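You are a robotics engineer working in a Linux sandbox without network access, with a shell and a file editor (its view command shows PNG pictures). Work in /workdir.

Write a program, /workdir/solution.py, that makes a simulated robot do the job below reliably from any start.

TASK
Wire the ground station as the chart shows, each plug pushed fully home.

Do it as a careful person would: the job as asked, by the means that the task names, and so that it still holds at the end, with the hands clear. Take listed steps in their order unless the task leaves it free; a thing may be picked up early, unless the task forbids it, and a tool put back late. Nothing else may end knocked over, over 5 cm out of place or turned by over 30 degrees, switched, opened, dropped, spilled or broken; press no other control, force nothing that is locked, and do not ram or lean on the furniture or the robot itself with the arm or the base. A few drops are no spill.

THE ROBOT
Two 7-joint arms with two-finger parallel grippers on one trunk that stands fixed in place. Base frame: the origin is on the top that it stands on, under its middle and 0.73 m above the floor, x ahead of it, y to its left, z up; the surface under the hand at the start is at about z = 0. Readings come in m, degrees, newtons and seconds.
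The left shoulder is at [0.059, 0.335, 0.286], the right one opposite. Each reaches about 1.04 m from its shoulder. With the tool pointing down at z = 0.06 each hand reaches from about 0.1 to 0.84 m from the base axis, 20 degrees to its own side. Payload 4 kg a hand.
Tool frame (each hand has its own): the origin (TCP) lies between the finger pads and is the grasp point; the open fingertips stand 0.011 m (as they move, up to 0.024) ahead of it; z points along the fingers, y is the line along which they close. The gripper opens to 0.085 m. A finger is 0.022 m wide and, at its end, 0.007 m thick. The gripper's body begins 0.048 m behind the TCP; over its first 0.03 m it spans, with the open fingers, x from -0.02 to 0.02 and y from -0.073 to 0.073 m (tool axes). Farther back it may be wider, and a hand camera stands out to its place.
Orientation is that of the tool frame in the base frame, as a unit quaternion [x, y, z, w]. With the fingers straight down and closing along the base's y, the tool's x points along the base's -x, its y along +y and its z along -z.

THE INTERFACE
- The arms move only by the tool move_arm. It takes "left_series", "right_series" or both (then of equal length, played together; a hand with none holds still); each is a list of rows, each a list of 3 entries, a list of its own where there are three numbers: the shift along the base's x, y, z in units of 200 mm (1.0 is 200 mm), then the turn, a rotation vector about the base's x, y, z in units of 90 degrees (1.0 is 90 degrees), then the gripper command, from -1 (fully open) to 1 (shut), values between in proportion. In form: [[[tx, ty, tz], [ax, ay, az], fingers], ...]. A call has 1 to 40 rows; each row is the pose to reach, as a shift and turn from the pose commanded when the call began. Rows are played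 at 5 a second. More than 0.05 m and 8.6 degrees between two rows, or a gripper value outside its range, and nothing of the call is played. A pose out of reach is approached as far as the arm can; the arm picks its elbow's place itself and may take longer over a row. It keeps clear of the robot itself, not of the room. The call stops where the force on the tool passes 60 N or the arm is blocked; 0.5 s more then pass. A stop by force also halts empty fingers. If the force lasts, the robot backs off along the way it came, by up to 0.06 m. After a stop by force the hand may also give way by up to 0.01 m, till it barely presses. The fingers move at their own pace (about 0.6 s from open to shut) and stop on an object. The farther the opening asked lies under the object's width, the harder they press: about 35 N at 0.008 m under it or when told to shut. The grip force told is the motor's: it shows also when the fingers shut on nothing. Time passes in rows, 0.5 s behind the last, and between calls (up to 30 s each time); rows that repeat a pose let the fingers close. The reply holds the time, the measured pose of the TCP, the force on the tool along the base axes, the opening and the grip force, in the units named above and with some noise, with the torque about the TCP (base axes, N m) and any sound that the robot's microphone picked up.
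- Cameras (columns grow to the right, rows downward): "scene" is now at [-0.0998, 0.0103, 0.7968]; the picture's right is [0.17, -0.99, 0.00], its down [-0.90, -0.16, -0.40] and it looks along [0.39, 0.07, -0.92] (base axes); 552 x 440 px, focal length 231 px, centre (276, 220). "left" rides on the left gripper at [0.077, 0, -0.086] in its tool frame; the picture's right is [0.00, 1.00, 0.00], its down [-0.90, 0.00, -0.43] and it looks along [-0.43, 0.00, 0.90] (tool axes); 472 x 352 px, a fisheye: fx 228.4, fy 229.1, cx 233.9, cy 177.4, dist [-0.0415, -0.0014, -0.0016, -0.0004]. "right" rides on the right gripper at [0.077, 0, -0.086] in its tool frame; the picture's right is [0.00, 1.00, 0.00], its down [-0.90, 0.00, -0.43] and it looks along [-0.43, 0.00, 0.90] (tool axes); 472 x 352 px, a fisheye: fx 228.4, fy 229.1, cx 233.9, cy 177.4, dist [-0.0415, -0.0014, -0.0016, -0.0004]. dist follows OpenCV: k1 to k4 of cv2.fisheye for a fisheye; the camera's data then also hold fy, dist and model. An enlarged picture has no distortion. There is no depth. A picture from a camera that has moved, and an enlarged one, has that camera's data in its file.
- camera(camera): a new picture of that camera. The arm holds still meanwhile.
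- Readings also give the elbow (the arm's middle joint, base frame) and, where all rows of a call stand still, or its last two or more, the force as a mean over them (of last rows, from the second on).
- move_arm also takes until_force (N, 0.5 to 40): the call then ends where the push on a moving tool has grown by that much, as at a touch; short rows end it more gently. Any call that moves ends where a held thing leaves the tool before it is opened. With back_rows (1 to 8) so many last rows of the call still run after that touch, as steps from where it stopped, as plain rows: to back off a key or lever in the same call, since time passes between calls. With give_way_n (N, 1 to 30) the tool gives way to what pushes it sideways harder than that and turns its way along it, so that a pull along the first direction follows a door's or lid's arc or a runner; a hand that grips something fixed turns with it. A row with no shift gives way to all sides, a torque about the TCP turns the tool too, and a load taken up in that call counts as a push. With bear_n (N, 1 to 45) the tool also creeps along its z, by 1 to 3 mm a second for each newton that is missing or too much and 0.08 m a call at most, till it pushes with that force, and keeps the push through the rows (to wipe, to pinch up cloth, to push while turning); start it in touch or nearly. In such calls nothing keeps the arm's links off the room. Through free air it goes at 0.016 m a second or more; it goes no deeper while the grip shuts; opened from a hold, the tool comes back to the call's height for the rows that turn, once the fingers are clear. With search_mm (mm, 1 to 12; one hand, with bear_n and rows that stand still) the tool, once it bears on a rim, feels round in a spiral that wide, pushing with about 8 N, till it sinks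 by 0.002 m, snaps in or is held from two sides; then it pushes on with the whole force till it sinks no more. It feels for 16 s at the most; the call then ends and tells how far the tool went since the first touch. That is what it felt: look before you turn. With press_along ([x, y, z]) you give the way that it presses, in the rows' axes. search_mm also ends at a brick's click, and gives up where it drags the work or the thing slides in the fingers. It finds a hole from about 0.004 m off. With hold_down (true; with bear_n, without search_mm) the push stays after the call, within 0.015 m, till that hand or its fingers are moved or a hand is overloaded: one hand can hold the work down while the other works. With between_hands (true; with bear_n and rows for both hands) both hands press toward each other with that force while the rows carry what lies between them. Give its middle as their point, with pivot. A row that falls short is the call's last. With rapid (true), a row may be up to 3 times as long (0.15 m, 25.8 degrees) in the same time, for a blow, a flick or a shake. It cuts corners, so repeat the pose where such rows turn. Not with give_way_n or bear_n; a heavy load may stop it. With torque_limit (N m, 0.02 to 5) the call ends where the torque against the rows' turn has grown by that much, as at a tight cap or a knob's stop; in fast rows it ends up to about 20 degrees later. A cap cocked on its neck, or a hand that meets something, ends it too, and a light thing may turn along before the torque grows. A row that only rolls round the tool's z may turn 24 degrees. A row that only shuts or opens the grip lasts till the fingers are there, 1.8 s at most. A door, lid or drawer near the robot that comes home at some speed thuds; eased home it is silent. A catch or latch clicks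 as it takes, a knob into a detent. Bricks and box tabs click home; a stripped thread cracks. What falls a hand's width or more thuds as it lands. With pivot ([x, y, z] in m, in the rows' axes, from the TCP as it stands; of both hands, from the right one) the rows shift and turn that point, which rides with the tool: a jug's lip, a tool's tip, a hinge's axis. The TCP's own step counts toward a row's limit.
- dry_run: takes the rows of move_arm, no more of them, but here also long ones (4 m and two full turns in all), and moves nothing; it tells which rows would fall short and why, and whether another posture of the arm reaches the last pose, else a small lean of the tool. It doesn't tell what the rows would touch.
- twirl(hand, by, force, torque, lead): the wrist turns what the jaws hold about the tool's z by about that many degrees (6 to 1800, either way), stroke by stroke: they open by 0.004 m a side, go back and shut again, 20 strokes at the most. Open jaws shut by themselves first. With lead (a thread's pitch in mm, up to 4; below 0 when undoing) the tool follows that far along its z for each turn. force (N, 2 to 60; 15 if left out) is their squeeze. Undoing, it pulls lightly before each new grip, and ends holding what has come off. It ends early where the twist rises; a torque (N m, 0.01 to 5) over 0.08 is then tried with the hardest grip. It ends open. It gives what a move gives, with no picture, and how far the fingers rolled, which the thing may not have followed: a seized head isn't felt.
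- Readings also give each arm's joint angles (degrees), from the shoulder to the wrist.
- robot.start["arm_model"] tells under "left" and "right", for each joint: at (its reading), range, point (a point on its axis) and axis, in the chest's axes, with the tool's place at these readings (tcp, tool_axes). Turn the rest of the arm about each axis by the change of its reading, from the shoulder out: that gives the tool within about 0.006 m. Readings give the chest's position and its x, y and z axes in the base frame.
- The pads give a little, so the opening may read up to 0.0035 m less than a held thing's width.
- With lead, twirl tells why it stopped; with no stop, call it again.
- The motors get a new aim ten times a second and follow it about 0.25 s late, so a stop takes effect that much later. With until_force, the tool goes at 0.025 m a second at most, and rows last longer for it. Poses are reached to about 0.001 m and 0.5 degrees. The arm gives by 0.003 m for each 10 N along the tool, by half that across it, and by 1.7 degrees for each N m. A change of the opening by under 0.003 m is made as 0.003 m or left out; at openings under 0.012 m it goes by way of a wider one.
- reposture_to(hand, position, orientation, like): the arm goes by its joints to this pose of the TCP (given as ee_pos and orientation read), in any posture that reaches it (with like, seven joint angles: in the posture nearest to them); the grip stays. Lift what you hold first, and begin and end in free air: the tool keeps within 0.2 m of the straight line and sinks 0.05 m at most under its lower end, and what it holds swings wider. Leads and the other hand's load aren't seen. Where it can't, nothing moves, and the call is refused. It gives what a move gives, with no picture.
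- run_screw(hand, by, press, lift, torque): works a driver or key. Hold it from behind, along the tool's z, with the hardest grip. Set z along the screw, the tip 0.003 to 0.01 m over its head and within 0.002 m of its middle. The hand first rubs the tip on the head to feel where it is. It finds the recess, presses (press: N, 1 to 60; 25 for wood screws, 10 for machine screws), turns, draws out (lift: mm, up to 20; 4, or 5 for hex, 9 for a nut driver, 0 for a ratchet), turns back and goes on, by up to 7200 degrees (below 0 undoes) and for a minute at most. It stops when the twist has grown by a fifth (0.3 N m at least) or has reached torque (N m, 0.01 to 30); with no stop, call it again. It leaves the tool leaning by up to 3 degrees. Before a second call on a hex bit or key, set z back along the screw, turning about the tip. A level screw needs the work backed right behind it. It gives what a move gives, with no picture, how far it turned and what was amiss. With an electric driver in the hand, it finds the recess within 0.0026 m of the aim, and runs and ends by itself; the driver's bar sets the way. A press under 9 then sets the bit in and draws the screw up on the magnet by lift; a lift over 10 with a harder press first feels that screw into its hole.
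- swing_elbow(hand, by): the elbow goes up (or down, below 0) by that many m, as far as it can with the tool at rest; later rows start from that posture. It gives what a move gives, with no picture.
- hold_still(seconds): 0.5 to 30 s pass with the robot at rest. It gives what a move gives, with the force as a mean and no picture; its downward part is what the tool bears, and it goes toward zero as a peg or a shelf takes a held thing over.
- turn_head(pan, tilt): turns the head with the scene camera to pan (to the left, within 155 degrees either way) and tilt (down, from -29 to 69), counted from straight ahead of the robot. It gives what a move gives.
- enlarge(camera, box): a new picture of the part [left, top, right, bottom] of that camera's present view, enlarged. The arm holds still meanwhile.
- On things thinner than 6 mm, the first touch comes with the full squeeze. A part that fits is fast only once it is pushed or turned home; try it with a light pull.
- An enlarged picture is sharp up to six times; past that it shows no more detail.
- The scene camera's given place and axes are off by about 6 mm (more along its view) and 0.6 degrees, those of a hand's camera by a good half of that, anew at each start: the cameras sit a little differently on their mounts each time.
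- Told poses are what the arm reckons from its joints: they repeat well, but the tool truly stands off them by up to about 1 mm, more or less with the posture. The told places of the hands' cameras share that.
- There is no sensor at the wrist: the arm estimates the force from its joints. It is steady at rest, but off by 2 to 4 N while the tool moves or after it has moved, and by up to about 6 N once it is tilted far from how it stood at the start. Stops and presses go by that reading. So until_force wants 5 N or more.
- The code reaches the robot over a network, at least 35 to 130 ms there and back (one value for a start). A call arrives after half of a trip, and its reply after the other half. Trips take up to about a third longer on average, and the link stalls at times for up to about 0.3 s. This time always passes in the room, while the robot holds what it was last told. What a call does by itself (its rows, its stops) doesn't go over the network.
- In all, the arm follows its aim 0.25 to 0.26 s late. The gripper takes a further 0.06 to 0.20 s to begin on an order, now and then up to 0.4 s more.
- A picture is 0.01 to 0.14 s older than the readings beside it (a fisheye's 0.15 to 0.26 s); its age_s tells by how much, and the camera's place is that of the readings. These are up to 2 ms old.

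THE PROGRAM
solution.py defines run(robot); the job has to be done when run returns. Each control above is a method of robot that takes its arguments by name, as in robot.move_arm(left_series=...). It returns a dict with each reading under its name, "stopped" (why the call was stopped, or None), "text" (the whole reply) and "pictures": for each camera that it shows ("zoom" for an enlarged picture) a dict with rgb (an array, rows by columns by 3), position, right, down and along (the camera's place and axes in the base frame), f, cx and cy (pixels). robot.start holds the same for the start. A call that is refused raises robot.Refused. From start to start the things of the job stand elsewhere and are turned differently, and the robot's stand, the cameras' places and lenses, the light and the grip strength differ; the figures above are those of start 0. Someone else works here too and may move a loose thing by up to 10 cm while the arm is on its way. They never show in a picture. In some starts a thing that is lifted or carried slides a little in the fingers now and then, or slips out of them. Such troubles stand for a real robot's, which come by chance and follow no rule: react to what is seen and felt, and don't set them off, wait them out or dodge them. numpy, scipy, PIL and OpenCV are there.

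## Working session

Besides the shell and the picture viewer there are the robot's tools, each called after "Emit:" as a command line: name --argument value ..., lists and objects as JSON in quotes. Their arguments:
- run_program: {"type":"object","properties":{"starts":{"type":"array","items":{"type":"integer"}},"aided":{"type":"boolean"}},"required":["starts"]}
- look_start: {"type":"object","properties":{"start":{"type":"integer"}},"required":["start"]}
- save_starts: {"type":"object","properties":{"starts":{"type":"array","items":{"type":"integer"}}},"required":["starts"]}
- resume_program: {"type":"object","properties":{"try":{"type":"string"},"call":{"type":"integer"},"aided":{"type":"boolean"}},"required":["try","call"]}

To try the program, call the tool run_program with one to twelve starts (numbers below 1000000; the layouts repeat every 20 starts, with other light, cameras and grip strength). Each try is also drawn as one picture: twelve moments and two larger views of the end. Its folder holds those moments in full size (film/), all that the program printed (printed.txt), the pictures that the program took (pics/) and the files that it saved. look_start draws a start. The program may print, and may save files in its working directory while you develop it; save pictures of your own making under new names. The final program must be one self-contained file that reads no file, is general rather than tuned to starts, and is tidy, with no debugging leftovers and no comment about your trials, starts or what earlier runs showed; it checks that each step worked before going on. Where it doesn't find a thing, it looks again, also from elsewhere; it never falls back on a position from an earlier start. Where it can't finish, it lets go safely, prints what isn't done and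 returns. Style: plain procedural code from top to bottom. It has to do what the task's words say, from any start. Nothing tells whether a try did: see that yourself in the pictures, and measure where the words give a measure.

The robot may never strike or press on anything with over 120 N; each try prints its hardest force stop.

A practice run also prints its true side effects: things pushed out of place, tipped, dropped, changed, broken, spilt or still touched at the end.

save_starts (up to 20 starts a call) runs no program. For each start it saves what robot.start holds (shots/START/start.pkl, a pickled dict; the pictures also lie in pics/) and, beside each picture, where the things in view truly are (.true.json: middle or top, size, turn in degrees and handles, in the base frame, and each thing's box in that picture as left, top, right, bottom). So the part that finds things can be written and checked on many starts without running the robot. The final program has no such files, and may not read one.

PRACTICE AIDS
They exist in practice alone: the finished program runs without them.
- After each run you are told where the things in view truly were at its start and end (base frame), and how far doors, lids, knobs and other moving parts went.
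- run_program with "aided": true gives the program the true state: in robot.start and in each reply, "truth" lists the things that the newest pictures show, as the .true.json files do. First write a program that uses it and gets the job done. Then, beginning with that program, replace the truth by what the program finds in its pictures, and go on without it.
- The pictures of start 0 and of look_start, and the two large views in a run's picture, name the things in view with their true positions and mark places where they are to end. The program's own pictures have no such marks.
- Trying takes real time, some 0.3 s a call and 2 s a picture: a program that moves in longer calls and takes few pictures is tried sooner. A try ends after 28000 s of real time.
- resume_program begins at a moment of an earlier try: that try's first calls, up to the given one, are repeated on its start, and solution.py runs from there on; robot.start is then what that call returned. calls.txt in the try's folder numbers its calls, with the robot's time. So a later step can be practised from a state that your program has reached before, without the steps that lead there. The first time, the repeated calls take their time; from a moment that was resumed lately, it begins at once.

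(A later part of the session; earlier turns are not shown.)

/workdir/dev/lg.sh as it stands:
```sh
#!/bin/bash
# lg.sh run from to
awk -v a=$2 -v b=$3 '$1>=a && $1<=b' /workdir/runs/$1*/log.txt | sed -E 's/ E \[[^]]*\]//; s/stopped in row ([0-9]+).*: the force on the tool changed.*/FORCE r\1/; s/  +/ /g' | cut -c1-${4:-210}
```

Emit:
run_program --starts '[160,161,162,163,164,165,166,167,168,171,176,177]'

```text
start 160: the program ran to its end; ended at 530 s after 555 calls; force stops 0; side effects: none; picture: runs/027_start160/film.png
truly, at the start (base frame, m): power lead middle [0.204, 0.091, 0.003]; power plug middle [0.19, 0.311, 0.006], turned -36.0 degrees; power plug middle [0.218, -0.13, 0.006], turned -29.0 degrees; video lead middle [0.243, -0.014, 0.003]; video plug middle [0.213, 0.207, 0.006], turned 70.0 degrees; video plug middle [0.233, -0.236, 0.006], turned 14.0 degrees; power lead middle [0.312, -0.092, 0.004]; power plug middle [0.341, 0.127, 0.006], turned 29.0 degrees; power plug middle [0.285, -0.311, 0.006], turned -130.0 degrees; video lead middle [0.32, 0.03, 0.003]; video plug middle [0.297, 0.253, 0.006], turned -71.0 degrees; video plug middle [0.362, -0.188, 0.006], turned -39.0 degrees; power lead middle [0.379, 0.077, 0.003]; power plug middle [0.358, 0.297, 0.006], turned -63.0 degrees; power plug middle [0.401, -0.143, 0.006], turned -45.0 degrees; wiring chart middle [0.643, 0.007, 0.133], turned -89.0 degrees
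truly, at the end (base frame, m): power lead middle [0.357, -0.135, 0.021]; power plug middle [0.46, -0.017, 0.042], turned -4.0 degrees; power plug middle [0.46, -0.245, 0.042], turned 154.0 degrees; video lead middle [0.27, 0.206, 0.012]; video plug middle [0.167, 0.377, 0.006], turned -52.0 degrees; video plug middle [0.462, 0.147, 0.042], turned -125.0 degrees; power lead middle [0.385, 0.096, 0.029]; power plug middle [0.46, 0.262, 0.042], turned -7.0 degrees; power plug middle [0.46, -0.069, 0.042], turned 83.0 degrees; video lead middle [0.358, -0.077, 0.021]; video plug middle [0.462, 0.043, 0.042], turned 65.0 degrees; video plug middle [0.462, -0.191, 0.042], turned 115.0 degrees; power lead middle [0.357, -0.021, 0.018]; power plug middle [0.46, 0.095, 0.042], turned -28.0 degrees; power plug middle [0.46, -0.121, 0.042], turned 176.0 degrees; scrap tray middle [0.388, -0.46, 0.012], turned -90.0 degrees
Not done: the video lead between sockets 2 and 3 from the left.

start 161: the program ran to its end; ended at 596 s after 343 calls; force stops 0; side effects: none; picture: runs/027_start161/film.png
truly, at the start (base frame, m): power lead middle [0.315, -0.098, 0.003]; power plug middle [0.351, 0.12, 0.006], turned -69.0 degrees; power plug middle [0.278, -0.316, 0.006], turned 87.0 degrees; video lead middle [0.299, -0.025, 0.005]; video plug middle [0.295, 0.196, 0.006], turned -156.0 degrees; video plug middle [0.321, -0.243, 0.006], turned -74.0 degrees; power lead middle [0.291, 0.05, 0.003]; power plug middle [0.262, 0.269, 0.006], turned -46.0 degrees; power plug middle [0.33, -0.167, 0.006], turned -87.0 degrees; video lead middle [0.331, 0.056, 0.003]; video plug middle [0.298, 0.276, 0.006], turned -68.0 degrees; video plug middle [0.375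, -0.162, 0.006], turned -56.0 degrees; power lead middle [0.419, -0.118, 0.003]; power plug middle [0.406, 0.103, 0.006], turned -65.0 degrees; power plug middle [0.432, -0.339, 0.006], turned -47.0 degrees; wiring chart middle [0.649, -0.065, 0.133], turned -90.0 degrees
truly, at the end (base frame, m): power lead middle [0.409, 0.002, 0.031]; power plug middle [0.46, 0.095, 0.042], turned 14.0 degrees; power plug middle [0.46, -0.121, 0.042], turned 93.0 degrees; video lead middle [0.394, 0.109, 0.03]; video plug middle [0.462, 0.208, 0.042], turned 45.0 degrees; video plug middle [0.462, 0.147, 0.042], turned 72.0 degrees; power lead middle [0.375, -0.103, 0.02]; power plug middle [0.46, -0.017, 0.042], turned -61.0 degrees; power plug middle [0.46, -0.245, 0.042], turned 122.0 degrees; video lead middle [0.361, -0.066, 0.015]; video plug middle [0.462, 0.043, 0.042], turned -14.0 degrees; video plug middle [0.463, -0.191, 0.042], turned 145.0 degrees; power lead middle [0.39, 0.096, 0.02]; power plug middle [0.46, 0.262, 0.042], turned -13.0 degrees; power plug middle [0.46, -0.069, 0.042], turned 1.0 degrees; scrap tray middle [0.388, -0.46, 0.012], turned -90.0 degrees
All leads are wired as the chart shows, and every plug is home.

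start 162: the program ran to its end; ended at 569 s after 324 calls; force stops 0; side effects: none; picture: runs/027_start162/film.png
truly, at the start (base frame, m): power lead middle [0.308, -0.128, 0.003]; power plug middle [0.258, 0.088, 0.006], turned -72.0 degrees; power plug middle [0.359, -0.343, 0.006], turned -64.0 degrees; video lead middle [0.392, 0.106, 0.003]; video plug middle [0.447, 0.317, 0.006], turned -116.0 degrees; video plug middle [0.337, -0.104, 0.006], turned -97.0 degrees; power lead middle [0.328, -0.044, 0.003]; power plug middle [0.343, 0.177, 0.006], turned 28.0 degrees; power plug middle [0.31, -0.264, 0.006], turned -95.0 degrees; video lead middle [0.411, 0.056, 0.004]; video plug middle [0.356, 0.271, 0.006], turned -18.0 degrees; video plug middle [0.441, -0.165, 0.006], turned -85.0 degrees; power lead middle [0.435, -0.124, 0.003]; power plug middle [0.447, 0.097, 0.006], turned -80.0 degrees; power plug middle [0.426, -0.344, 0.006], turned -78.0 degrees; wiring chart middle [0.648, 0.031, 0.133], turned -87.0 degrees
truly, at the end (base frame, m): power lead middle [0.357, -0.135, 0.02]; power plug middle [0.46, -0.017, 0.042], turned 22.0 degrees; power plug middle [0.46, -0.245, 0.042], turned -178.0 degrees; video lead middle [0.386, 0.112, 0.027]; video plug middle [0.461, 0.208, 0.042], turned -93.0 degrees; video plug middle [0.462, 0.147, 0.042], turned -53.0 degrees; power lead middle [0.37, 0.004, 0.019]; power plug middle [0.46, 0.095, 0.042], turned -10.0 degrees; power plug middle [0.46, -0.121, 0.042], turned 67.0 degrees; video lead middle [0.389, -0.037, 0.021]; video plug middle [0.462, 0.043, 0.042], turned 157.0 degrees; video plug middle [0.463, -0.191, 0.042], turned 90.0 degrees; power lead middle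 [0.395, 0.088, 0.021]; power plug middle [0.46, 0.262, 0.042], turned -89.0 degrees; power plug middle [0.46, -0.069, 0.042], turned -154.0 degrees; scrap tray middle [0.388, -0.46, 0.012], turned -90.0 degrees
All leads are wired as the chart shows, and every plug is home.

start 163: the program ran to its end; ended at 637 s after 455 calls; force stops 1, the hardest at 60 N; side effects: none; picture: runs/027_start163/film.png
truly, at the start (base frame, m): power lead middle [0.214, 0.198, 0.003]; power plug middle [0.328, 0.388, 0.006], turned -100.0 degrees; power plug middle [0.101, 0.008, 0.006], turned -82.0 degrees; video lead middle [0.375, 0.33, 0.003]; video plug middle [0.53, 0.491, 0.006], turned -128.0 degrees; video plug middle [0.22, 0.169, 0.006], turned -122.0 degrees; power lead middle [0.483, 0.216, 0.003]; power plug middle [0.642, 0.37, 0.006], turned -115.0 degrees; power plug middle [0.323, 0.063, 0.006], turned -97.0 degrees; video lead middle [0.347, 0.181, 0.004]; video plug middle [0.502, 0.334, 0.006], turned -167.0 degrees; video plug middle [0.18, 0.037, 0.006], turned -164.0 degrees; power lead middle [0.382, 0.225, 0.003]; power plug middle [0.512, 0.404, 0.006], turned -107.0 degrees; power plug middle [0.254, 0.046, 0.006], turned -90.0 degrees; wiring chart middle [0.578, 0.018, 0.133], turned -133.0 degrees
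truly, at the end (base frame, m): power lead middle [0.263, 0.111, 0.021]; power plug middle [0.419, 0.122, 0.042], turned -15.0 degrees; power plug middle [0.258, -0.039, 0.042], turned -59.0 degrees; video lead middle [0.473, 0.338, 0.022]; video plug middle [0.58, 0.28, 0.042], turned -123.0 degrees; video plug middle [0.537, 0.237, 0.042], turned 2.0 degrees; power lead middle [0.345, 0.193, 0.016]; power plug middle [0.499, 0.201, 0.042], turned 158.0 degrees; power plug middle [0.346, 0.049, 0.042], turned 55.0 degrees; video lead middle [0.335, 0.155, 0.019]; video plug middle [0.464, 0.163, 0.042], turned -54.0 degrees; video plug middle [0.298, -0.002, 0.042], turned 118.0 degrees; power lead middle [0.445, 0.246, 0.022]; power plug middle [0.616, 0.319, 0.042], turned -127.0 degrees; power plug middle [0.383, 0.086, 0.042], turned 167.0 degrees; scrap tray middle [0.055, -0.14, 0.012], turned -135.0 degrees
All leads are wired as the chart shows, and every plug is home.

start 164: the program ran to its end; ended at 549 s after 319 calls; force stops 0; side effects: none; picture: runs/027_start164/film.png
truly, at the start (base frame, m): power lead middle [0.316, -0.093, 0.004]; power plug middle [0.244, 0.115, 0.006], turned -102.0 degrees; power plug middle [0.38, -0.305, 0.006], turned -151.0 degrees; video lead middle [0.394, 0.086, 0.005]; video plug middle [0.444, 0.304, 0.006], turned -31.0 degrees; video plug middle [0.34, -0.131, 0.008], turned -161.0 degrees; power lead middle [0.314, -0.105, 0.003]; power plug middle [0.361, 0.108, 0.008], turned -9.0 degrees; power plug middle [0.285, -0.319, 0.006], turned -164.0 degrees; video lead middle [0.362, -0.007, 0.003]; video plug middle [0.367, 0.215, 0.006], turned -90.0 degrees; video plug middle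 [0.371, -0.228, 0.006], turned -176.0 degrees; power lead middle [0.358, 0.006, 0.003]; power plug middle [0.317, 0.223, 0.006], turned 125.0 degrees; power plug middle [0.401, -0.212, 0.006], turned 101.0 degrees; scrap tray middle [0.388, -0.46, 0.012], turned -90.0 degrees
truly, at the end (base frame, m): power lead middle [0.373, -0.041, 0.022]; power plug middle [0.46, 0.095, 0.042], turned 55.0 degrees; power plug middle [0.46, -0.121, 0.042], turned 173.0 degrees; video lead middle [0.414, -0.059, 0.016]; video plug middle [0.462, 0.043, 0.042], turned 45.0 degrees; video plug middle [0.463, -0.191, 0.042], turned -90.0 degrees; power lead middle [0.388, 0.092, 0.026]; power plug middle [0.46, 0.262, 0.042], turned 71.0 degrees; power plug middle [0.46, -0.069, 0.042], turned 104.0 degrees; video lead middle [0.387, 0.115, 0.024]; video plug middle [0.462, 0.208, 0.042], turned 36.0 degrees; video plug middle [0.462, 0.147, 0.042], turned 96.0 degrees; power lead middle [0.387, -0.089, 0.023]; power plug middle [0.46, -0.017, 0.042], turned -54.0 degrees; power plug middle [0.46, -0.245, 0.042], turned 113.0 degrees; scrap tray middle [0.388, -0.46, 0.012], turned -90.0 degrees
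All leads are wired as the chart shows, and every plug is home.

start 165: the program ran to its end; ended at 549 s after 367 calls; force stops 0; side effects: none; picture: runs/027_start165/film.png
truly, at the start (base frame, m): power lead middle [0.245, 0.224, 0.003]; power plug middle [0.404, 0.378, 0.006], turned -115.0 degrees; power plug middle [0.086, 0.07, 0.006], turned -97.0 degrees; video lead middle [0.362, 0.147, 0.003]; video plug middle [0.469, 0.342, 0.006], turned -112.0 degrees; video plug middle [0.242, -0.041, 0.006], turned -127.0 degrees; power lead middle [0.365, 0.279, 0.003]; power plug middle [0.514, 0.443, 0.006], turned -79.0 degrees; power plug middle [0.217, 0.115, 0.006], turned -70.0 degrees; video lead middle [0.368, 0.218, 0.004]; video plug middle [0.518, 0.372, 0.006], turned -61.0 degrees; video plug middle [0.215, 0.066, 0.006], turned -170.0 degrees; power lead middle [0.471, 0.265, 0.003]; power plug middle [0.598, 0.447, 0.006], turned 52.0 degrees; power plug middle [0.34, 0.087, 0.006], turned 47.0 degrees; wiring chart middle [0.634, 0.064, 0.133], turned -134.0 degrees
truly, at the end (base frame, m): power lead middle [0.299, 0.149, 0.023]; power plug middle [0.455, 0.157, 0.042], turned -50.0 degrees; power plug middle [0.294, -0.004, 0.042], turned -167.0 degrees; video lead middle [0.361, 0.199, 0.022]; video plug middle [0.499, 0.198, 0.042], turned -37.0 degrees; video plug middle [0.333, 0.033, 0.042], turned 123.0 degrees; power lead middle [0.485, 0.291, 0.028]; power plug middle [0.652, 0.355, 0.042], turned -25.0 degrees; power plug middle [0.418, 0.121, 0.042], turned -11.0 degrees; video lead middle [0.492, 0.323, 0.023]; video plug middle [0.615, 0.315, 0.042], turned -39.0 degrees; video plug middle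 [0.572, 0.272, 0.042], turned 143.0 degrees; power lead middle [0.389, 0.235, 0.02]; power plug middle [0.534, 0.237, 0.042], turned -29.0 degrees; power plug middle [0.38, 0.085, 0.042], turned 41.0 degrees; scrap tray middle [0.09, -0.105, 0.012], turned -135.0 degrees
All leads are wired as the chart shows, and every plug is home.

start 166: the program ran to its end; ended at 564 s after 378 calls; force stops 0; side effects: none; picture: runs/027_start166/film.png
truly, at the start (base frame, m): power lead middle [0.193, 0.228, 0.003]; power plug middle [0.37, 0.362, 0.006], turned 28.0 degrees; power plug middle [0.026, 0.084, 0.006], turned 35.0 degrees; video lead middle [0.323, 0.343, 0.004]; video plug middle [0.471, 0.51, 0.006], turned -132.0 degrees; video plug middle [0.185, 0.168, 0.006], turned -93.0 degrees; power lead middle [0.273, 0.125, 0.003]; power plug middle [0.427, 0.285, 0.006], turned -113.0 degrees; power plug middle [0.12, -0.034, 0.006], turned -95.0 degrees; video lead middle [0.353, 0.095, 0.003]; video plug middle [0.512, 0.252, 0.006], turned -129.0 degrees; video plug middle [0.193, -0.062, 0.006], turned -123.0 degrees; power lead middle [0.385, 0.212, 0.003]; power plug middle [0.516, 0.391, 0.006], turned -105.0 degrees; power plug middle [0.255, 0.034, 0.006], turned -87.0 degrees; wiring chart middle [0.639, 0.068, 0.133], turned -134.0 degrees
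truly, at the end (base frame, m): power lead middle [0.262, 0.111, 0.021]; power plug middle [0.419, 0.122, 0.042], turned -18.0 degrees; power plug middle [0.258, -0.039, 0.042], turned 170.0 degrees; video lead middle [0.304, 0.15, 0.022]; video plug middle [0.464, 0.163, 0.042], turned -75.0 degrees; video plug middle [0.298, -0.003, 0.042], turned 10.0 degrees; power lead middle [0.344, 0.194, 0.019]; power plug middle [0.499, 0.201, 0.042], turned -83.0 degrees; power plug middle [0.346, 0.049, 0.042], turned 116.0 degrees; video lead middle [0.459, 0.298, 0.021]; video plug middle [0.58, 0.28, 0.042], turned -33.0 degrees; video plug middle [0.537, 0.236, 0.042], turned 168.0 degrees; power lead middle [0.449, 0.253, 0.022]; power plug middle [0.617, 0.319, 0.042], turned 176.0 degrees; power plug middle [0.383, 0.085, 0.042], turned 142.0 degrees; scrap tray middle [0.055, -0.14, 0.012], turned -135.0 degrees
All leads are wired as the chart shows, and every plug is home.

start 167: the program ran to its end; ended at 690 s after 385 calls; force stops 0; side effects: none; picture: runs/027_start167/film.png
truly, at the start (base frame, m): power lead middle [0.216, 0.065, 0.003]; power plug middle [0.213, 0.286, 0.006], turned -75.0 degrees; power plug middle [0.22, -0.157, 0.006], turned 42.0 degrees; video lead middle [0.238, -0.019, 0.003]; video plug middle [0.225, 0.204, 0.006], turned 87.0 degrees; video plug middle [0.253, -0.243, 0.006], turned 77.0 degrees; power lead middle [0.428, -0.073, 0.003]; power plug middle [0.449, 0.147, 0.006], turned 8.0 degrees; power plug middle [0.424, -0.294, 0.006], turned -57.0 degrees; video lead middle [0.325, 0.061, 0.003]; video plug middle [0.277, 0.279, 0.006], turned -71.0 degrees; video plug middle [0.373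, -0.157, 0.006], turned -66.0 degrees; power lead middle [0.422, 0.032, 0.004]; power plug middle [0.418, 0.252, 0.006], turned -70.0 degrees; power plug middle [0.442, -0.186, 0.006], turned -77.0 degrees; wiring chart middle [0.646, 0.02, 0.133], turned -90.0 degrees
truly, at the end (base frame, m): power lead middle [0.381, 0.026, 0.025]; power plug middle [0.46, 0.095, 0.042], turned -6.0 degrees; power plug middle [0.46, -0.121, 0.042], turned 141.0 degrees; video lead middle [0.361, -0.078, 0.019]; video plug middle [0.462, 0.043, 0.042], turned 47.0 degrees; video plug middle [0.462, -0.191, 0.042], turned 131.0 degrees; power lead middle [0.382, -0.092, 0.025]; power plug middle [0.46, -0.017, 0.042], turned -54.0 degrees; power plug middle [0.46, -0.245, 0.042], turned 138.0 degrees; video lead middle [0.386, 0.112, 0.025]; video plug middle [0.462, 0.208, 0.042], turned -34.0 degrees; video plug middle [0.462, 0.147, 0.042], turned 93.0 degrees; power lead middle [0.389, 0.101, 0.025]; power plug middle [0.46, 0.262, 0.042], turned 56.0 degrees; power plug middle [0.46, -0.069, 0.042], turned -132.0 degrees; scrap tray middle [0.388, -0.46, 0.012], turned -90.0 degrees
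All leads are wired as the chart shows, and every plug is home.

start 168: the program ran to its end; ended at 608 s after 343 calls; force stops 0; side effects: none; picture: runs/027_start168/film.png
truly, at the start (base frame, m): power lead middle [0.303, -0.089, 0.003]; power plug middle [0.238, 0.122, 0.006], turned 43.0 degrees; power plug middle [0.368, -0.3, 0.006], turned -84.0 degrees; video lead middle [0.25, -0.048, 0.004]; video plug middle [0.288, 0.171, 0.006], turned -75.0 degrees; video plug middle [0.245, -0.269, 0.006], turned -90.0 degrees; power lead middle [0.293, 0.097, 0.003]; power plug middle [0.291, 0.318, 0.006], turned 85.0 degrees; power plug middle [0.292, -0.125, 0.006], turned 74.0 degrees; video lead middle [0.334, 0.07, 0.003]; video plug middle [0.324, 0.294, 0.006], turned -81.0 degrees; video plug middle [0.343, -0.153, 0.006], turned -76.0 degrees; power lead middle [0.406, 0.049, 0.003]; power plug middle [0.383, 0.269, 0.006], turned -63.0 degrees; power plug middle [0.428, -0.172, 0.006], turned -45.0 degrees; wiring chart middle [0.647, 0.005, 0.133], turned -90.0 degrees
truly, at the end (base frame, m): power lead middle [0.38, 0.005, 0.039]; power plug middle [0.46, 0.095, 0.042], turned -5.0 degrees; power plug middle [0.46, -0.121, 0.042], turned -151.0 degrees; video lead middle [0.381, 0.114, 0.033]; video plug middle [0.462, 0.208, 0.042], turned -9.0 degrees; video plug middle [0.462, 0.147, 0.042], turned 86.0 degrees; power lead middle [0.392, -0.081, 0.037]; power plug middle [0.46, -0.017, 0.042], turned 9.0 degrees; power plug middle [0.46, -0.244, 0.042], turned 96.0 degrees; video lead middle [0.359, -0.078, 0.019]; video plug middle [0.462, 0.043, 0.042], turned 8.0 degrees; video plug middle [0.463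, -0.191, 0.042], turned 151.0 degrees; power lead middle [0.389, 0.096, 0.021]; power plug middle [0.46, 0.262, 0.042], turned 31.0 degrees; power plug middle [0.46, -0.069, 0.042], turned 53.0 degrees; scrap tray middle [0.388, -0.46, 0.012], turned -90.0 degrees
All leads are wired as the chart shows, and every plug is home.

start 171: the program ran to its end; ended at 526 s after 349 calls; force stops 0; side effects: none; picture: runs/027_start171/film.png
truly, at the start (base frame, m): power lead middle [0.264, 0.243, 0.003]; power plug middle [0.378, 0.432, 0.006], turned -71.0 degrees; power plug middle [0.151, 0.052, 0.006], turned -93.0 degrees; video lead middle [0.328, 0.302, 0.004]; video plug middle [0.476, 0.467, 0.006], turned -147.0 degrees; video plug middle [0.176, 0.141, 0.006], turned -68.0 degrees; power lead middle [0.38, 0.281, 0.003]; power plug middle [0.526, 0.447, 0.006], turned -110.0 degrees; power plug middle [0.235, 0.115, 0.006], turned -92.0 degrees; video lead middle [0.453, 0.271, 0.003]; video plug middle [0.61, 0.431, 0.006], turned -128.0 degrees; video plug middle [0.297, 0.112, 0.006], turned -122.0 degrees; power lead middle [0.426, 0.196, 0.003]; power plug middle [0.6, 0.332, 0.006], turned -121.0 degrees; power plug middle [0.251, 0.06, 0.006], turned -103.0 degrees; wiring chart middle [0.604, 0.042, 0.133], turned -133.0 degrees
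truly, at the end (base frame, m): power lead middle [0.359, 0.16, 0.036]; power plug middle [0.455, 0.157, 0.042], turned -48.0 degrees; power plug middle [0.294, -0.004, 0.042], turned 73.0 degrees; video lead middle [0.493, 0.308, 0.026]; video plug middle [0.616, 0.315, 0.042], turned -19.0 degrees; video plug middle [0.572, 0.272, 0.042], turned 177.0 degrees; power lead middle [0.38, 0.229, 0.018]; power plug middle [0.534, 0.237, 0.042], turned -56.0 degrees; power plug middle [0.381, 0.084, 0.042], turned -19.0 degrees; video lead middle [0.341, 0.187, 0.019]; video plug middle [0.499, 0.198, 0.042], turned -12.0 degrees; video plug middle [0.333, 0.033, 0.042], turned 118.0 degrees; power lead middle [0.484, 0.288, 0.023]; power plug middle [0.652, 0.355, 0.042], turned -7.0 degrees; power plug middle [0.418, 0.121, 0.042], turned 138.0 degrees; scrap tray middle [0.09, -0.105, 0.012], turned -135.0 degrees
All leads are wired as the chart shows, and every plug is home.

start 176: the program ran to its end; ended at 717 s after 402 calls; force stops 0; side effects: none; picture: runs/027_start176/film.png
truly, at the start (base frame, m): power lead middle [0.251, -0.14, 0.003]; power plug middle [0.265, 0.081, 0.006], turned -83.0 degrees; power plug middle [0.233, -0.36, 0.006], turned -72.0 degrees; video lead middle [0.243, -0.065, 0.003]; video plug middle [0.26, 0.158, 0.006], turned -69.0 degrees; video plug middle [0.224, -0.288, 0.006], turned -70.0 degrees; power lead middle [0.391, -0.009, 0.003]; power plug middle [0.45, 0.204, 0.006], turned -109.0 degrees; power plug middle [0.334, -0.223, 0.006], turned 71.0 degrees; video lead middle [0.418, 0.079, 0.004]; video plug middle [0.416, 0.302, 0.006], turned 163.0 degrees; video plug middle [0.399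, -0.143, 0.006], turned 77.0 degrees; power lead middle [0.43, -0.112, 0.003]; power plug middle [0.444, 0.108, 0.006], turned -19.0 degrees; power plug middle [0.417, -0.333, 0.006], turned 78.0 degrees; wiring chart middle [0.643, 0.0, 0.133], turned -88.0 degrees
truly, at the end (base frame, m): power lead middle [0.357, -0.133, 0.021]; power plug middle [0.46, -0.017, 0.042], turned 4.0 degrees; power plug middle [0.46, -0.245, 0.042], turned -177.0 degrees; video lead middle [0.345, 0.176, 0.022]; video plug middle [0.462, 0.208, 0.042], turned -19.0 degrees; video plug middle [0.462, 0.147, 0.042], turned 40.0 degrees; power lead middle [0.386, 0.091, 0.029]; power plug middle [0.46, 0.262, 0.042], turned 43.0 degrees; power plug middle [0.46, -0.069, 0.042], turned 109.0 degrees; video lead middle [0.379, -0.064, 0.021]; video plug middle [0.462, 0.043, 0.042], turned -39.0 degrees; video plug middle [0.463, -0.191, 0.042], turned 165.0 degrees; power lead middle [0.362, -0.034, 0.02]; power plug middle [0.46, 0.095, 0.042], turned 31.0 degrees; power plug middle [0.46, -0.121, 0.042], turned 160.0 degrees; scrap tray middle [0.388, -0.46, 0.012], turned -90.0 degrees
All leads are wired as the chart shows, and every plug is home.

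start 177: the program ran to its end; ended at 565 s after 323 calls; force stops 0; side effects: none; picture: runs/027_start177/film.png
truly, at the start (base frame, m): power lead middle [0.228, 0.037, 0.003]; power plug middle [0.228, 0.259, 0.006], turned -1.0 degrees; power plug middle [0.232, -0.184, 0.006], turned -87.0 degrees; video lead middle [0.246, -0.066, 0.003]; video plug middle [0.289, 0.154, 0.006], turned -20.0 degrees; video plug middle [0.208, -0.286, 0.006], turned -96.0 degrees; power lead middle [0.334, -0.058, 0.004]; power plug middle [0.333, 0.162, 0.006], turned -155.0 degrees; power plug middle [0.352, -0.276, 0.006], turned 17.0 degrees; video lead middle [0.308, 0.011, 0.003]; video plug middle [0.32, 0.225, 0.006], turned -89.0 degrees; video plug middle [0.39, -0.188, 0.006], turned -9.0 degrees; power lead middle [0.431, -0.071, 0.003]; power plug middle [0.422, 0.15, 0.006], turned -66.0 degrees; power plug middle [0.44, -0.292, 0.006], turned -48.0 degrees; wiring chart middle [0.641, 0.029, 0.133], turned -89.0 degrees
truly, at the end (base frame, m): power lead middle [0.357, -0.13, 0.022]; power plug middle [0.46, -0.015, 0.042], turned 87.0 degrees; power plug middle [0.46, -0.245, 0.042], turned -20.0 degrees; video lead middle [0.431, 0.085, 0.045]; video plug middle [0.462, 0.207, 0.042], turned 103.0 degrees; video plug middle [0.462, 0.146, 0.042], turned -60.0 degrees; power lead middle [0.389, 0.096, 0.02]; power plug middle [0.46, 0.262, 0.042], turned 72.0 degrees; power plug middle [0.46, -0.069, 0.042], turned 178.0 degrees; video lead middle [0.358, -0.078, 0.022]; video plug middle [0.462, 0.043, 0.042], turned 8.0 degrees; video plug middle [0.463, -0.191, 0.042], turned 127.0 degrees; power lead middle [0.356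, -0.026, 0.019]; power plug middle [0.46, 0.095, 0.042], turned 37.0 degrees; power plug middle [0.46, -0.121, 0.042], turned 108.0 degrees; scrap tray middle [0.388, -0.46, 0.012], turned -90.0 degrees
All leads are wired as the chart shows, and every plug is home.
```

```bash
cd /workdir && cat dev/sum.sh; dev/sum.sh 027 2>&1 | cut -c1-260 | head -80
```

```text
#!/bin/bash
# sum.sh run: one line for each noteworthy event
for d in /workdir/runs/$1*; do echo "== $(basename $d): $(grep -c ' STEP ' $d/log.txt) steps, $(tail -1 $d/log.txt | sed -E 's/ +/ /g')"
python - $d/log.txt <<'PY'
import sys, re
out=[]
for l in open(sys.argv[1]):
    w=l.split()
    if len(w)<3: continue
    if w[2]=='STEP':
        m=re.search(r'STEP (\w) (\S+) (\w)\w+ tips (\S+) open (\d+) lean (\d+) run (\S+) to (\[.*\]|\d)', l)
        if not m: out.append('\n'+w[0]+':none' if 0 else w[0]+':none'); continue
        c,p,h,t,o,lean,run,to=m.groups()
        out.append('%s:%s%s%s%s%s' % (w[0], c, h, '' if lean=='0' else 'L'+lean, '' if run=='body-6' else run, '>'+to if len(to)==1 else '~'))
    elif w[2]=='=' and w[3]=='False' and l[12:14]=='= ': out.append('FAIL')
    elif 'pop' in l or 'thud' in l: out.append('(%s %s)' % (w[0], 'pop' if 'pop' in l else 'thud'))
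    elif 'left the tool' in l: out.append('(%s slip)' % w[0])
    elif w[2] in ('lay_aside','plugs_from_above','take_posture'): out.append(w[2][:5])
    elif 'search_mm' in l: out.append('search')
    elif 'REFUSED' in l or 'Error' in l: out.append(l.strip()[:150])
    elif 'blocked' in l or 'passed 60' in l: out.append('(%s hard)' % w[0])
print(' '.join(out))
PY
done
== 027_start160: 34 steps,  555 529.2 real time 928
63:Rr>7 81:Rl>3 99:Rl>0 118:Rr>6 137:Yr>8 156:Yl>4 174:Rr>9 193:Rl>5 212:Yl>2 237:none 250:none 263:none 276:none 289:none 302:none 315:none 328:none 341:none 354:none 367:none 380:none 393:none 406:none 420:none 433:none 446:none 459:none 472:none 485:none 49
== 027_start161: 14 steps,  343 595.6 real time 882
63:Rl>0 81:Rrpin26~ 94:Rr>6 112:Yr>8 130:Ylbody-16~ 145:Yl>4 163:Rl>3 182:Rr>7 plugs 205:Yl>1 224:Yrbody6~ 239:Yr>2 257:Rr>9 lay_a FAIL 275:Rl>5 294:Rr>9
== 027_start162: 13 steps,  324 568.5 real time 801
64:RlL25~ 79:YrL25~ 94:Rr>6 112:Rl>0 130:YrL25~ 145:Yl>4 163:Yr>8 181:Rl>3 199:Rr>7 217:Yl>1 236:Yr>2 255:Rr>9 273:Rl>5
== 027_start163: 14 steps,  455 636.7 real time 903
take_ 76:RrL13>7 98:RlL13>3 121:Rl>0 144:Rlpin26~ 162:Rl>6 185:Yl>8 208:Yl>4 lay_a FAIL 230:Yl>4 253:Yl>1 278:Yr~ 297:Yl>2 321:Rr>9 344:Rl>5 400:Rl>0
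== 027_start164: 13 steps,  319 549.4 real time 822
63:Rr>9 81:Rl>5 FAIL 91:Rl>5 109:YrL25~ 124:Yl>4 142:Yrbody18~ 157:Yr>8 176:Yl>1 194:Yr>2 213:Rl>0 232:Rr>6 251:Rl>3 270:Rr>7
== 027_start165: 12 steps,  367 549.2 real time 774
take_ 70:RrL13>7 92:Rl>3 115:YrL25~ 134:Yl>8 157:Yl>4 180:Rl>0 203:Rr>6 225:Yl>1 248:Yrbody6~ 267:Yl>2 290:Rr>9 313:Rl>5
== 027_start166: 12 steps,  378 563.8 real time 771
take_ 76:YlL13>1 100:Ylbody-16~ 120:Yl>2 143:Rl>0 166:Rl>6 189:Rl>7 212:Rlbody12~ 232:Rl>3 255:Yl>4 278:Yr>8 300:Rr>9 322:Rl>5
== 027_start167: 17 steps,  385 690.2 real time 947
63:RlL25~ 78:RlL7>0 96:Rrpin26~ 109:RrL13cord-71~ 122:Rr>6 140:Rr>9 plugs 162:Rl>5 180:Rr>3 198:Rl>7 216:Yr>4 234:Yl>8 252:Yr~ 267:Yl>1 285:Yr~ (297 pop) 304:Yr>8 323:Yrpin26~ 336:Yr>2
== 027_start168: 14 steps,  343 608.1 real time 873
65:RrL25~ 80:Rl>0 98:Rr>6 116:Yr>8 135:Yl>4 154:Rl>3 173:Rr>7 191:Rr>9 210:Rlcord-107~ 223:Rlbody6~ 239:Rlbody6~ 254:Rl>5 273:Yl>1 292:Yr>2
== 027_start171: 11 steps,  349 525.8 real time 740
take_ 70:RlL19~ 89:Rl>0 112:Rl>6 135:Yl>4 158:Yl>8 181:Rl>3 204:Rr>7 226:Rl>9 249:Rl>5 272:Yl>1 295:Yl>2
== 027_start176: 18 steps,  402 716.6 real time 969
64:RlL25~ 80:RlL19~ 96:Rr~ 111:Yr>8 129:Ylcord-179~ 142:Ylbody12~ 158:Ylbody12~ 173:Ylbody12~ 188:Yl>4 206:Rl>3 224:Rr>7 242:Rl>0 260:Rr>6 279:Yl>1 298:Yr>2 317:Rl>5 336:Rl~ 352:Rr>9
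== 027_start177: 13 steps,  323 564.8 real time 769
63:RlL7>3 81:RlL30~ 96:Rr>7 114:Rl>0 132:Rrbody18~ 147:Rr>6 165:Yl>4 183:Yr>8 201:Yl>1 220:Ylbody18~ 235:Yr>2 254:Rr>9 273:Rl>5
```

View /workdir/runs/027_start160/film.png

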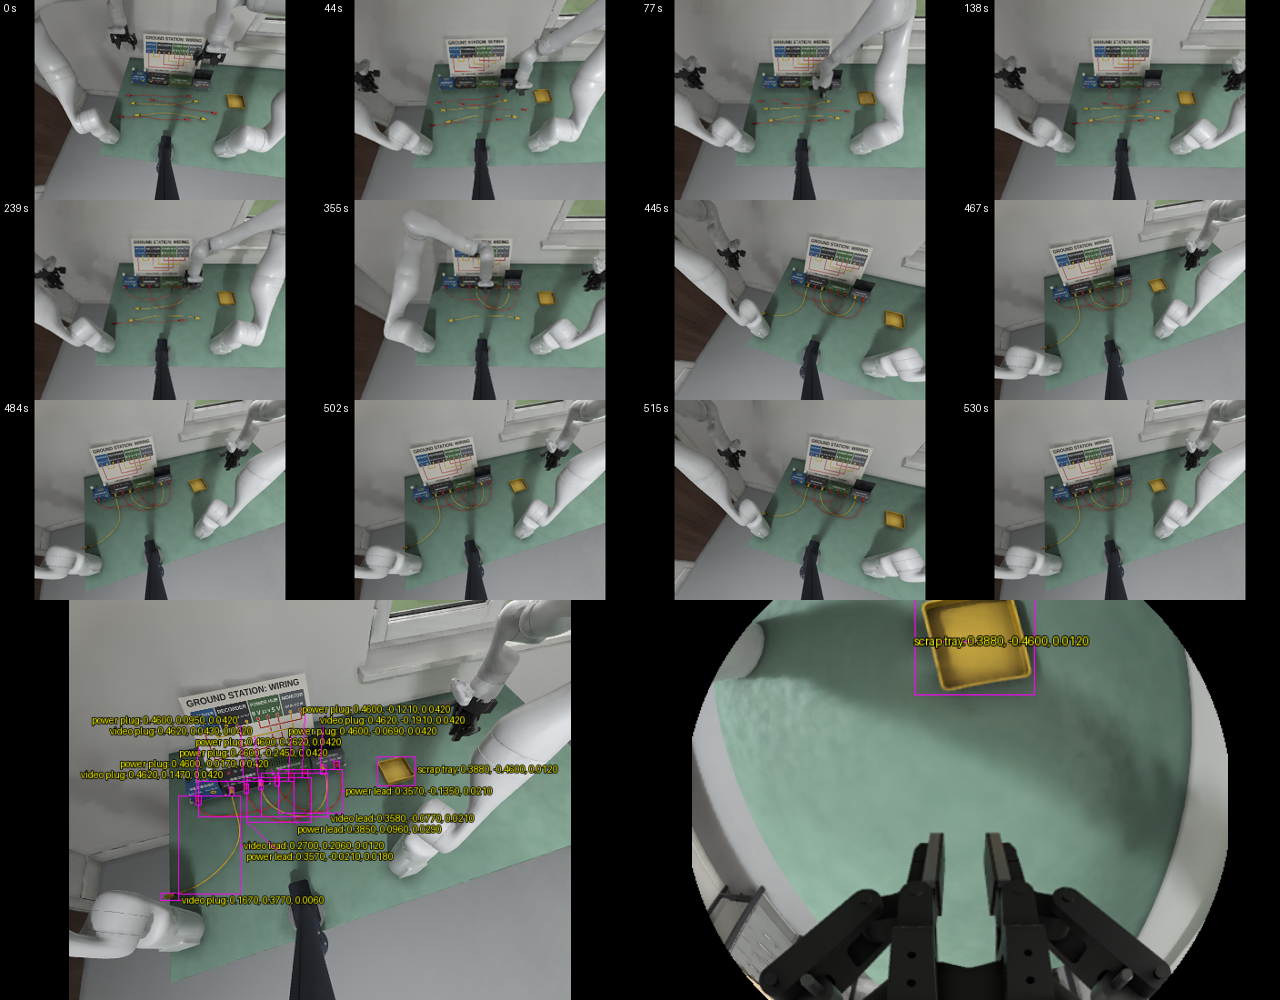

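```bash
cd /workdir && dev/lg.sh 027_start160 205 252 200; ls runs/027_start160/*.pkl | head -20; python dev/t8.py runs/027_start160/*_look.pkl 2>&1 | grep -v '^0\|^1' | head -30
```

```text
 205 360.9 > l 3 [0.4539, -0.017, 0.0651] F [-0.7, 1.7, -0.3] w 0.0208 J [12, 58, -56, 86, 52, 63, 99] 1.2s
 206 362.3 > l 4 [0.4537, -0.0172, 0.1208] F [0.8, 0.5, -0.2] w 0.0208 J [11, 54, -59, 84, 48, 69, 102] 1.0s
 207 362.3 SIGHT l S5 d [ 0.8 -0. ] turn -1 score 0.80
 207 362.3 = True
 208 367.1 > l 19 [0.3414, 0.5892, 0.2195] F [0.6, -1.3, 0.6] w 0.0208 J [-83, 25, -56, 104, 23, 63, 96] 2.9s
 209 368.7 > l 0 [0.3413, 0.5893, 0.2195] F [1.0, -0.2, 0.2] w 0.0208 J [-69, 19, -34, 104, 12, 60, 107] 1.1s
 211 368.7 LOOK R S9(-1.0,0.70) S5(-1.0,0.69) | R S0(-1.0,0.71) S6(-1.0,0.70) | R S7(-1.0,0.70) S3(1.0,0.63) | Y (-237,-241,-101;0.79) (-259,194,100;0.79) | Y S8(-0.0,0.70) S4(1.0,0.65) 7s
 212 368.7 STEP Y (-237,-241,-101;0.79) left tips 1.8 open 21 lean 0 run body-6 to 2 cost 3.73 0.9s
 212 368.7 take_hold []
 213 377.3 > l 30 [0.2354, -0.2271, 0.081] F [-0.1, 1.7, -0.1] w 0.0208 J [45, 65, -63, 72, 57, 74, 173] 3.7s
 214 377.3 SIGHT l d [ 1. -1.] turn -2 score 0.91
 215 379.0 > l 3 [0.2358, -0.2283, 0.0417] F [-0.2, 0.8, 0.6] w 0.0208 J [46, 68, -61, 72, 59, 72, 174] 1.1s
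 216 380.6 > l 5 {'until_force': 8} [0.2362, -0.2272, 0.0268] F [1.5, -0.1, 1.2] w 0.0208 J [45, 69, -61, 73, 60, 69, 174] 1.2s
 217 382.0 > l 3 [0.2362, -0.2272, 0.0269] F [1.3, -0.2, 1.2] w 0.014 J [45, 69, -61, 73, 60, 69, 174] 1.0s
 218 383.2 > l 3 [0.2362, -0.2272, 0.0269] F [1.5, -0.3, 1.1] w 0.012 J [45, 69, -61, 73, 60, 69, 174] 1.0s
 219 384.4 > l 3 [0.2362, -0.2272, 0.0269] F [1.5, 0.0, 1.1] w 0.012 J [45, 69, -61, 73, 60, 69, 174] 1.1s
 219 384.4 = True
 219 384.4 plug_in []
 220 406.6 > l 20 {'until_force': 18} [0.4186, 0.1466, 0.0624] F [1.2, 1.3, 1.4] w 0.012 J [-6, 45, -51, 112, 50, 47, 105] 36.1s
 221 406.6 HOLD prior [-6.5 0. 20.9] (array([-6.8, 0. , 20.9]), 'pitch -0.4 slide -0.3')
 222 408.2 > l 3 [0.4356, 0.1476, 0.063] F [-1.4, 0.5, -0.9] w 0.012 J [-7, 47, -51, 109, 50, 48, 108] 1.8s
 222 408.2 push_home [left 2 False]
 223 411.1 > l 26 {'until_force': 20} [0.4538, 0.1468, 0.0627] F [-0.4, 0.2, -0.5] w 0.012 J [-7, 48, -51, 106, 49, 51, 111] snap FORCE r12
 223 411.1 = True
 224 412.7 > l 3 [0.4533, 0.1479, 0.0632] F [0.7, -0.7, 0.1] w 0.0208 J [-7, 48, -51, 106, 49, 50, 110] 1.6s
 225 414.1 > l 4 [0.4536, 0.1472, 0.118] F [1.4, -0.7, 0.2] w 0.0208 J [-10, 43, -56, 103, 43, 57, 115] 0.8s
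 226 414.1 SIGHT l S2 d [0.8 0. ] turn -1 score 0.80
 226 414.1 = True
 227 418.4 > l 16 [0.3413, 0.5897, 0.2206] F [0.7, -0.8, 0.9] w 0.0208 J [-75, 20, -43, 104, 15, 60, 104] 2.1s
 228 419.6 > l 0 [0.3416, 0.5892, 0.2205] F [0.9, 0.5, 0.5] w 0.0208 J [-67, 18, -32, 104, 11, 60, 109] 0.9s
 230 419.6 LOOK R S9(-1.0,0.71) S5(-1.0,0.69) | R S6(-1.0,0.70) S0(-1.0,0.71) | R S7(-1.0,0.70) S3(1.9,0.63) | Y S2(1.0,0.67) (-304,365,89;0.76) | Y S8(0.0,0.70) S4(-1.0,0.65) 5s
 231 419.6 > dry right hand would fall short: row 15, 16, 17, 18, 19, 20 (row 15: the arm would meet the robot's body; short by 0.033 m and 0.0 degrees; another postur
 232 419.6 > dry right hand would fall short: row 15, 16, 17, 18, 19, 20 (row 15: the arm would meet the robot's body; short by 0.027 m and 0.0 degrees; another postur
 233 419.6 > dry right hand would fall short: row 14, 15, 16, 17, 18, 19, 20, 22 (row 14: the arm would meet the other arm; short by 0.014 m and 0.0 degrees; no clear 
 234 419.6 > dry right hand would fall short: row 15, 16, 17, 18, 19, 20, 21 (row 15: the arm would meet the robot's body; short by 0.039 m and 0.0 degrees; another po
 235 419.6 > dry right hand would fall short: row 15, 16, 17, 18, 19, 20 (row 15: the arm would meet the robot's body; short by 0.053 m and 11.0 degrees; another postu
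 236 419.6 > dry right hand would fall short: row 14, 15, 16, 17, 18, 19, 20, 21, 22 (row 14: the arm would meet the other arm; short by 0.02 m and 4.0 degrees; no cle
 237 419.6 > dry right hand would fall short: row 15, 16, 17, 18, 19, 20, 21 (row 15: the arm would meet the robot's body; short by 0.053 m and 11.0 degrees; another p
 237 419.6 STEP none
 243 423.2 LOOK R S9(-1.0,0.69) S5(1.9,0.65) | R S0(-1.0,0.70) S6(-1.0,0.69) | R S7(-1.0,0.71) S3(1.0,0.65) | Y S2(-0.0,0.67) (-304,366,89;0.76) | Y S8(-1.0,0.73) S4(-0.0,0.68) 3s
 244 423.2 > dry right hand would fall short: row 15, 16, 17, 18, 19, 20, 21 (row 15: the arm would meet the robot's body; short by 0.033 m and 0.0 degrees; another po
 245 423.2 > dry right hand would fall short: row 15, 16, 17, 18, 19, 20 (row 15: the arm would meet the robot's body; short by 0.027 m and 0.0 degrees; another postur
 246 423.2 > dry right hand would fall short: row 14, 15, 16, 17, 18, 19, 20, 22 (row 14: the arm would meet the other arm; short by 0.014 m and 0.0 degrees; no clear 
 247 423.2 > dry right hand would fall short: row 15, 16, 17, 18, 19, 20, 21 (row 15: the arm would meet the robot's body; short by 0.041 m and 0.0 degrees; another po
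 248 423.2 > dry right hand would fall short: row 15, 16, 17, 18, 19, 20 (row 15: the arm would meet the robot's body; short by 0.053 m and 11.0 degrees; another postu
 249 423.2 > dry right hand would fall short: row 14, 15, 16, 17, 18, 19, 20, 21, 22 (row 14: the arm would meet the other arm; short by 0.022 m and 4.0 degrees; no cl
 250 423.2 > dry right hand would fall short: row 15, 16, 17, 18, 19, 20, 21 (row 15: the arm would meet the robot's body; short by 0.053 m and 11.0 degrees; another p
 250 423.2 STEP none
runs/027_start160/015_hand.pkl
runs/027_start160/018_hand.pkl
runs/027_start160/021_hand.pkl
runs/027_start160/024_hand.pkl
runs/027_start160/027_hand.pkl
runs/027_start160/030_hand.pkl
runs/027_start160/033_hand.pkl
runs/027_start160/037_hand.pkl
runs/027_start160/040_hand.pkl
runs/027_start160/043_hand.pkl
runs/027_start160/046_hand.pkl
runs/027_start160/049_hand.pkl
runs/027_start160/052_hand.pkl
runs/027_start160/055_hand.pkl
runs/027_start160/062_look.pkl
runs/027_start160/065_hand.pkl
runs/027_start160/072_hand.pkl
runs/027_start160/077_hand.pkl
runs/027_start160/080_look.pkl
runs/027_start160/083_hand.pkl
211 Y(-237,-241,-101;0.79) l t1.8 o21 L0 body-6 gc1.00 -> 2 c3.73 0.0s
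211 Y(-237,-241,-101;0.79) l t4.5 o21 L0 body-6 gc1.10 -> 2 c3.83 0.0s
211 Y(-237,-241,-101;0.79) l t2.9 o21 L7 body-6 gc1.23 -> 2 c3.96 0.0s
211 Y(-237,-241,-101;0.79) l t4.5 o17 L0 body-6 gc1.30 -> 2 c4.03 0.0s
211 Y(-259,194,100;0.79) r t1.8 o21 L0 body-6 gc0.96 -> 1 c4.12 0.0s
211 Y(-259,194,100;0.79) r t4.5 o21 L0 body-6 gc1.06 -> 1 c4.22 0.0s
230 Y(-304,365,89;0.76) r t1.8 o21 L0 body-6 gc1.08 -> [-285.  259.] c2.15 0.1s
230 Y(-304,365,89;0.76) r t4.5 o21 L0 body-6 gc1.18 -> [-285.  259.] c2.25 0.1s
230 Y(-304,365,89;0.76) r t4.5 o17 L0 body-6 gc1.45 -> [-285.  259.] c2.52 0.1s
230 Y(-304,365,89;0.76) r t4.5 o17 L0 body-16 gc1.49 -> [-285.  249.] c2.55 0.1s
230 Y(-304,365,89;0.76) r t2.9 o21 L7 body-6 gc1.38 -> [-287.  259.] c2.61 0.1s
230 Y(-304,365,89;0.76) r t4.5 o17 L0 body6 gc1.55 -> [-285.  271.] c2.62 0.1s
243 Y(-304,366,89;0.76) r t1.8 o21 L0 body-6 gc1.09 -> [-285.  260.] c2.17 0.1s
243 Y(-304,366,89;0.76) r t4.5 o21 L0 body-6 gc1.19 -> [-285.  260.] c2.27 0.1s
243 Y(-304,366,89;0.76) r t4.5 o17 L0 body-6 gc1.46 -> [-285.  260.] c2.54 0.1s
243 Y(-304,366,89;0.76) r t4.5 o17 L0 body-16 gc1.50 -> [-285.  250.] c2.58 0.1s
243 Y(-304,366,89;0.76) r t2.9 o21 L7 body-6 gc1.39 -> [-287.  260.] c2.63 0.1s
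243 Y(-304,366,89;0.76) r t4.5 o17 L0 body6 gc1.56 -> [-285.  272.] c2.64 0.1s
256 Y(-304,365,89;0.74) r t1.8 o21 L0 body-6 gc1.08 -> [-285.  259.] c2.15 0.1s
256 Y(-304,365,89;0.74) r t4.5 o21 L0 body-6 gc1.18 -> [-285.  259.] c2.25 0.1s
256 Y(-304,365,89;0.74) r t4.5 o17 L0 body-6 gc1.45 -> [-285.  259.] c2.52 0.1s
256 Y(-304,365,89;0.74) r t4.5 o17 L0 body-16 gc1.49 -> [-285.  249.] c2.55 0.1s
256 Y(-304,365,89;0.74) r t2.9 o21 L7 body-6 gc1.38 -> [-287.  259.] c2.61 0.1s
256 Y(-304,365,89;0.74) r t4.5 o17 L0 body6 gc1.55 -> [-285.  271.] c2.62 0.1s
269 Y(-304,366,89;0.78) r t1.8 o21 L0 body-6 gc1.09 -> [-285.  260.] c2.17 0.1s
269 Y(-304,366,89;0.78) r t4.5 o21 L0 body-6 gc1.19 -> [-285.  260.] c2.27 0.1s
269 Y(-304,366,89;0.78) r t4.5 o17 L0 body-6 gc1.46 -> [-285.  260.] c2.54 0.1s
269 Y(-304,366,89;0.78) r t4.5 o17 L0 body-16 gc1.50 -> [-285.  250.] c2.58 0.1s
269 Y(-304,366,89;0.78) r t2.9 o21 L7 body-6 gc1.39 -> [-287.  260.] c2.63 0.1s
269 Y(-304,366,89;0.78) r t4.5 o17 L0 body6 gc1.56 -> [-285.  272.] c2.64 0.1s
```

```bash
cd /workdir && cat dev/looks.py; cat dev/devtools.py
```

```text
"""looks.py run call call ...: sheet of the look pictures of a run (all if no calls are named)"""
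import sys, glob, cv2, numpy as np
num = lambda f: int(f.rsplit('/', 1)[1].split('_')[0])
fs = sorted(glob.glob(f'/workdir/runs/{sys.argv[1]}*/*look.png'), key=lambda f: (f.rsplit('/', 1)[0], num(f)))
if len(sys.argv) > 2: fs = [min(fs, key=lambda f: abs(num(f) - int(c))) for c in sys.argv[2:]]
n = 3 if len(fs) > 8 else 2 if len(fs) > 1 else 1
k = {3: 0.7, 2: 1.0, 1: 2.0}[n]
ims = []
for f in fs:
    im = cv2.imread(f); im = cv2.resize(im[60:440, 50:880], None, fx=k, fy=k, interpolation=cv2.INTER_AREA if k < 1 else cv2.INTER_CUBIC)
    cv2.putText(im, f.split('/')[-2][4:] + ':' + str(num(f)), (5, im.shape[0] - 8), 0, 0.6, (255, 255, 255), 2); ims.append(im)
while len(ims) % n: ims.append(0 * ims[0])
cv2.imwrite('/workdir/tmp/a.png', np.vstack([np.hstack(ims[i:i + n]) for i in range(0, len(ims), n)]))
"""Development hooks: logs robot calls and the main functions, keeps pictures."""
import sys, time, pickle, traceback, numpy as np, cv2, os
np.set_printoptions(precision=4, suppress=True, linewidth=200)
S = {'n': 0, 'depth': 0, 'truth': None, 'call': 0, 't': 0, 'pics': []}
def log(*a): print('%4d %6.1f ' % (S['call'], S['t']) + '  ' * S['depth'] + ' '.join(str(x) for x in a), file=S['f'], flush=True)
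def brief(x):
    if isinstance(x, dict):
        if 'robot' in x: return 'bot'
        if 'rgb' in x: return 'img'
        return '{' + ' '.join('%s=%s' % (k, brief(v)) for k, v in x.items() if k not in ('path', 'points', 'seen', 'partner', 'view', 'plugs')) + '}'
    if isinstance(x, (list, tuple)): return '[' + ' '.join(brief(v) for v in x[:8]) + ']'
    if isinstance(x, np.ndarray): return str(x).replace('  ', ' ') if x.size < 10 else 'arr'
    if isinstance(x, float): return '%.4g' % x
    return str(x)
def dump(name, obj): pickle.dump(obj, open('%03d_%s.pkl' % (S['call'], name), 'wb'))
class Spy:
    def __init__(s, robot): s._r = robot; s.start = robot.start; s.Refused = robot.Refused; S['truth'] = robot.start.get('truth')
    def __getattr__(s, name):
        def call(**kw):
            t = time.time(); S['call'] += 1
            try: r = getattr(s._r, name)(**kw); t = time.time() - t
            except s.Refused as e: log('> REFUSED', name, str(e)[:200]); raise
            S['t'] = r.get('time_s', S['t'])
            if r.get('truth') and name in ('enlarge', 'camera'): S['truth'] = r['truth']
            if name in ('move_arm', 'reposture_to', 'swing_elbow'):
                h = kw.get('hand') or ('left' if 'left_series' in kw else 'right')
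                o = {k: v for k, v in kw.items() if k in ('until_force', 'bear_n', 'search_mm')}
                went = [v for k, v in r.items() if 'first touch' in k]
                log('>', h[0], len(kw.get(h + '_series', [])), o or '', r[h + '_ee_pos'], 'F', r[h + '_contact_force'], 'w', r[h + '_gripper_width'], 'J', [int(j) for j in r[h + '_joint angles']], 'E', [round(e, 2) for e in r[h + '_elbow']], r.get('heard') or '', went or '', (r['stopped'] or '')[:110], '%.1fs' % t)
            elif name == 'dry_run' and 'short' in r['text']: log('>', 'dry', r['text'][:150])
            return r
        return call
def install(g):
    import importlib, devextra
    def wrap(name):
        f = g[name]
        def w(*a, **k):
            log(name, brief([x for x in a if not isinstance(x, dict)])); S['depth'] += 1
            try: r = f(*a, **k)
            finally: S['depth'] -= 1
            if r is not None: log('=', brief(r))
            return r
        g[name] = w
    devextra.patch(g, S, log, dump)
    for n in devextra.LOGGED:
        if n in g: wrap(n)
    run = g['run']
    def dev_run(robot):
        S['f'] = open('log.txt', 'w'); t = time.time()
        try: run(Spy(robot))
        except Exception: traceback.print_exc(file=S['f']); traceback.print_exc(limit=-2)
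        log('real time %.0f' % (time.time() - t))
    g['run'] = dev_run
```

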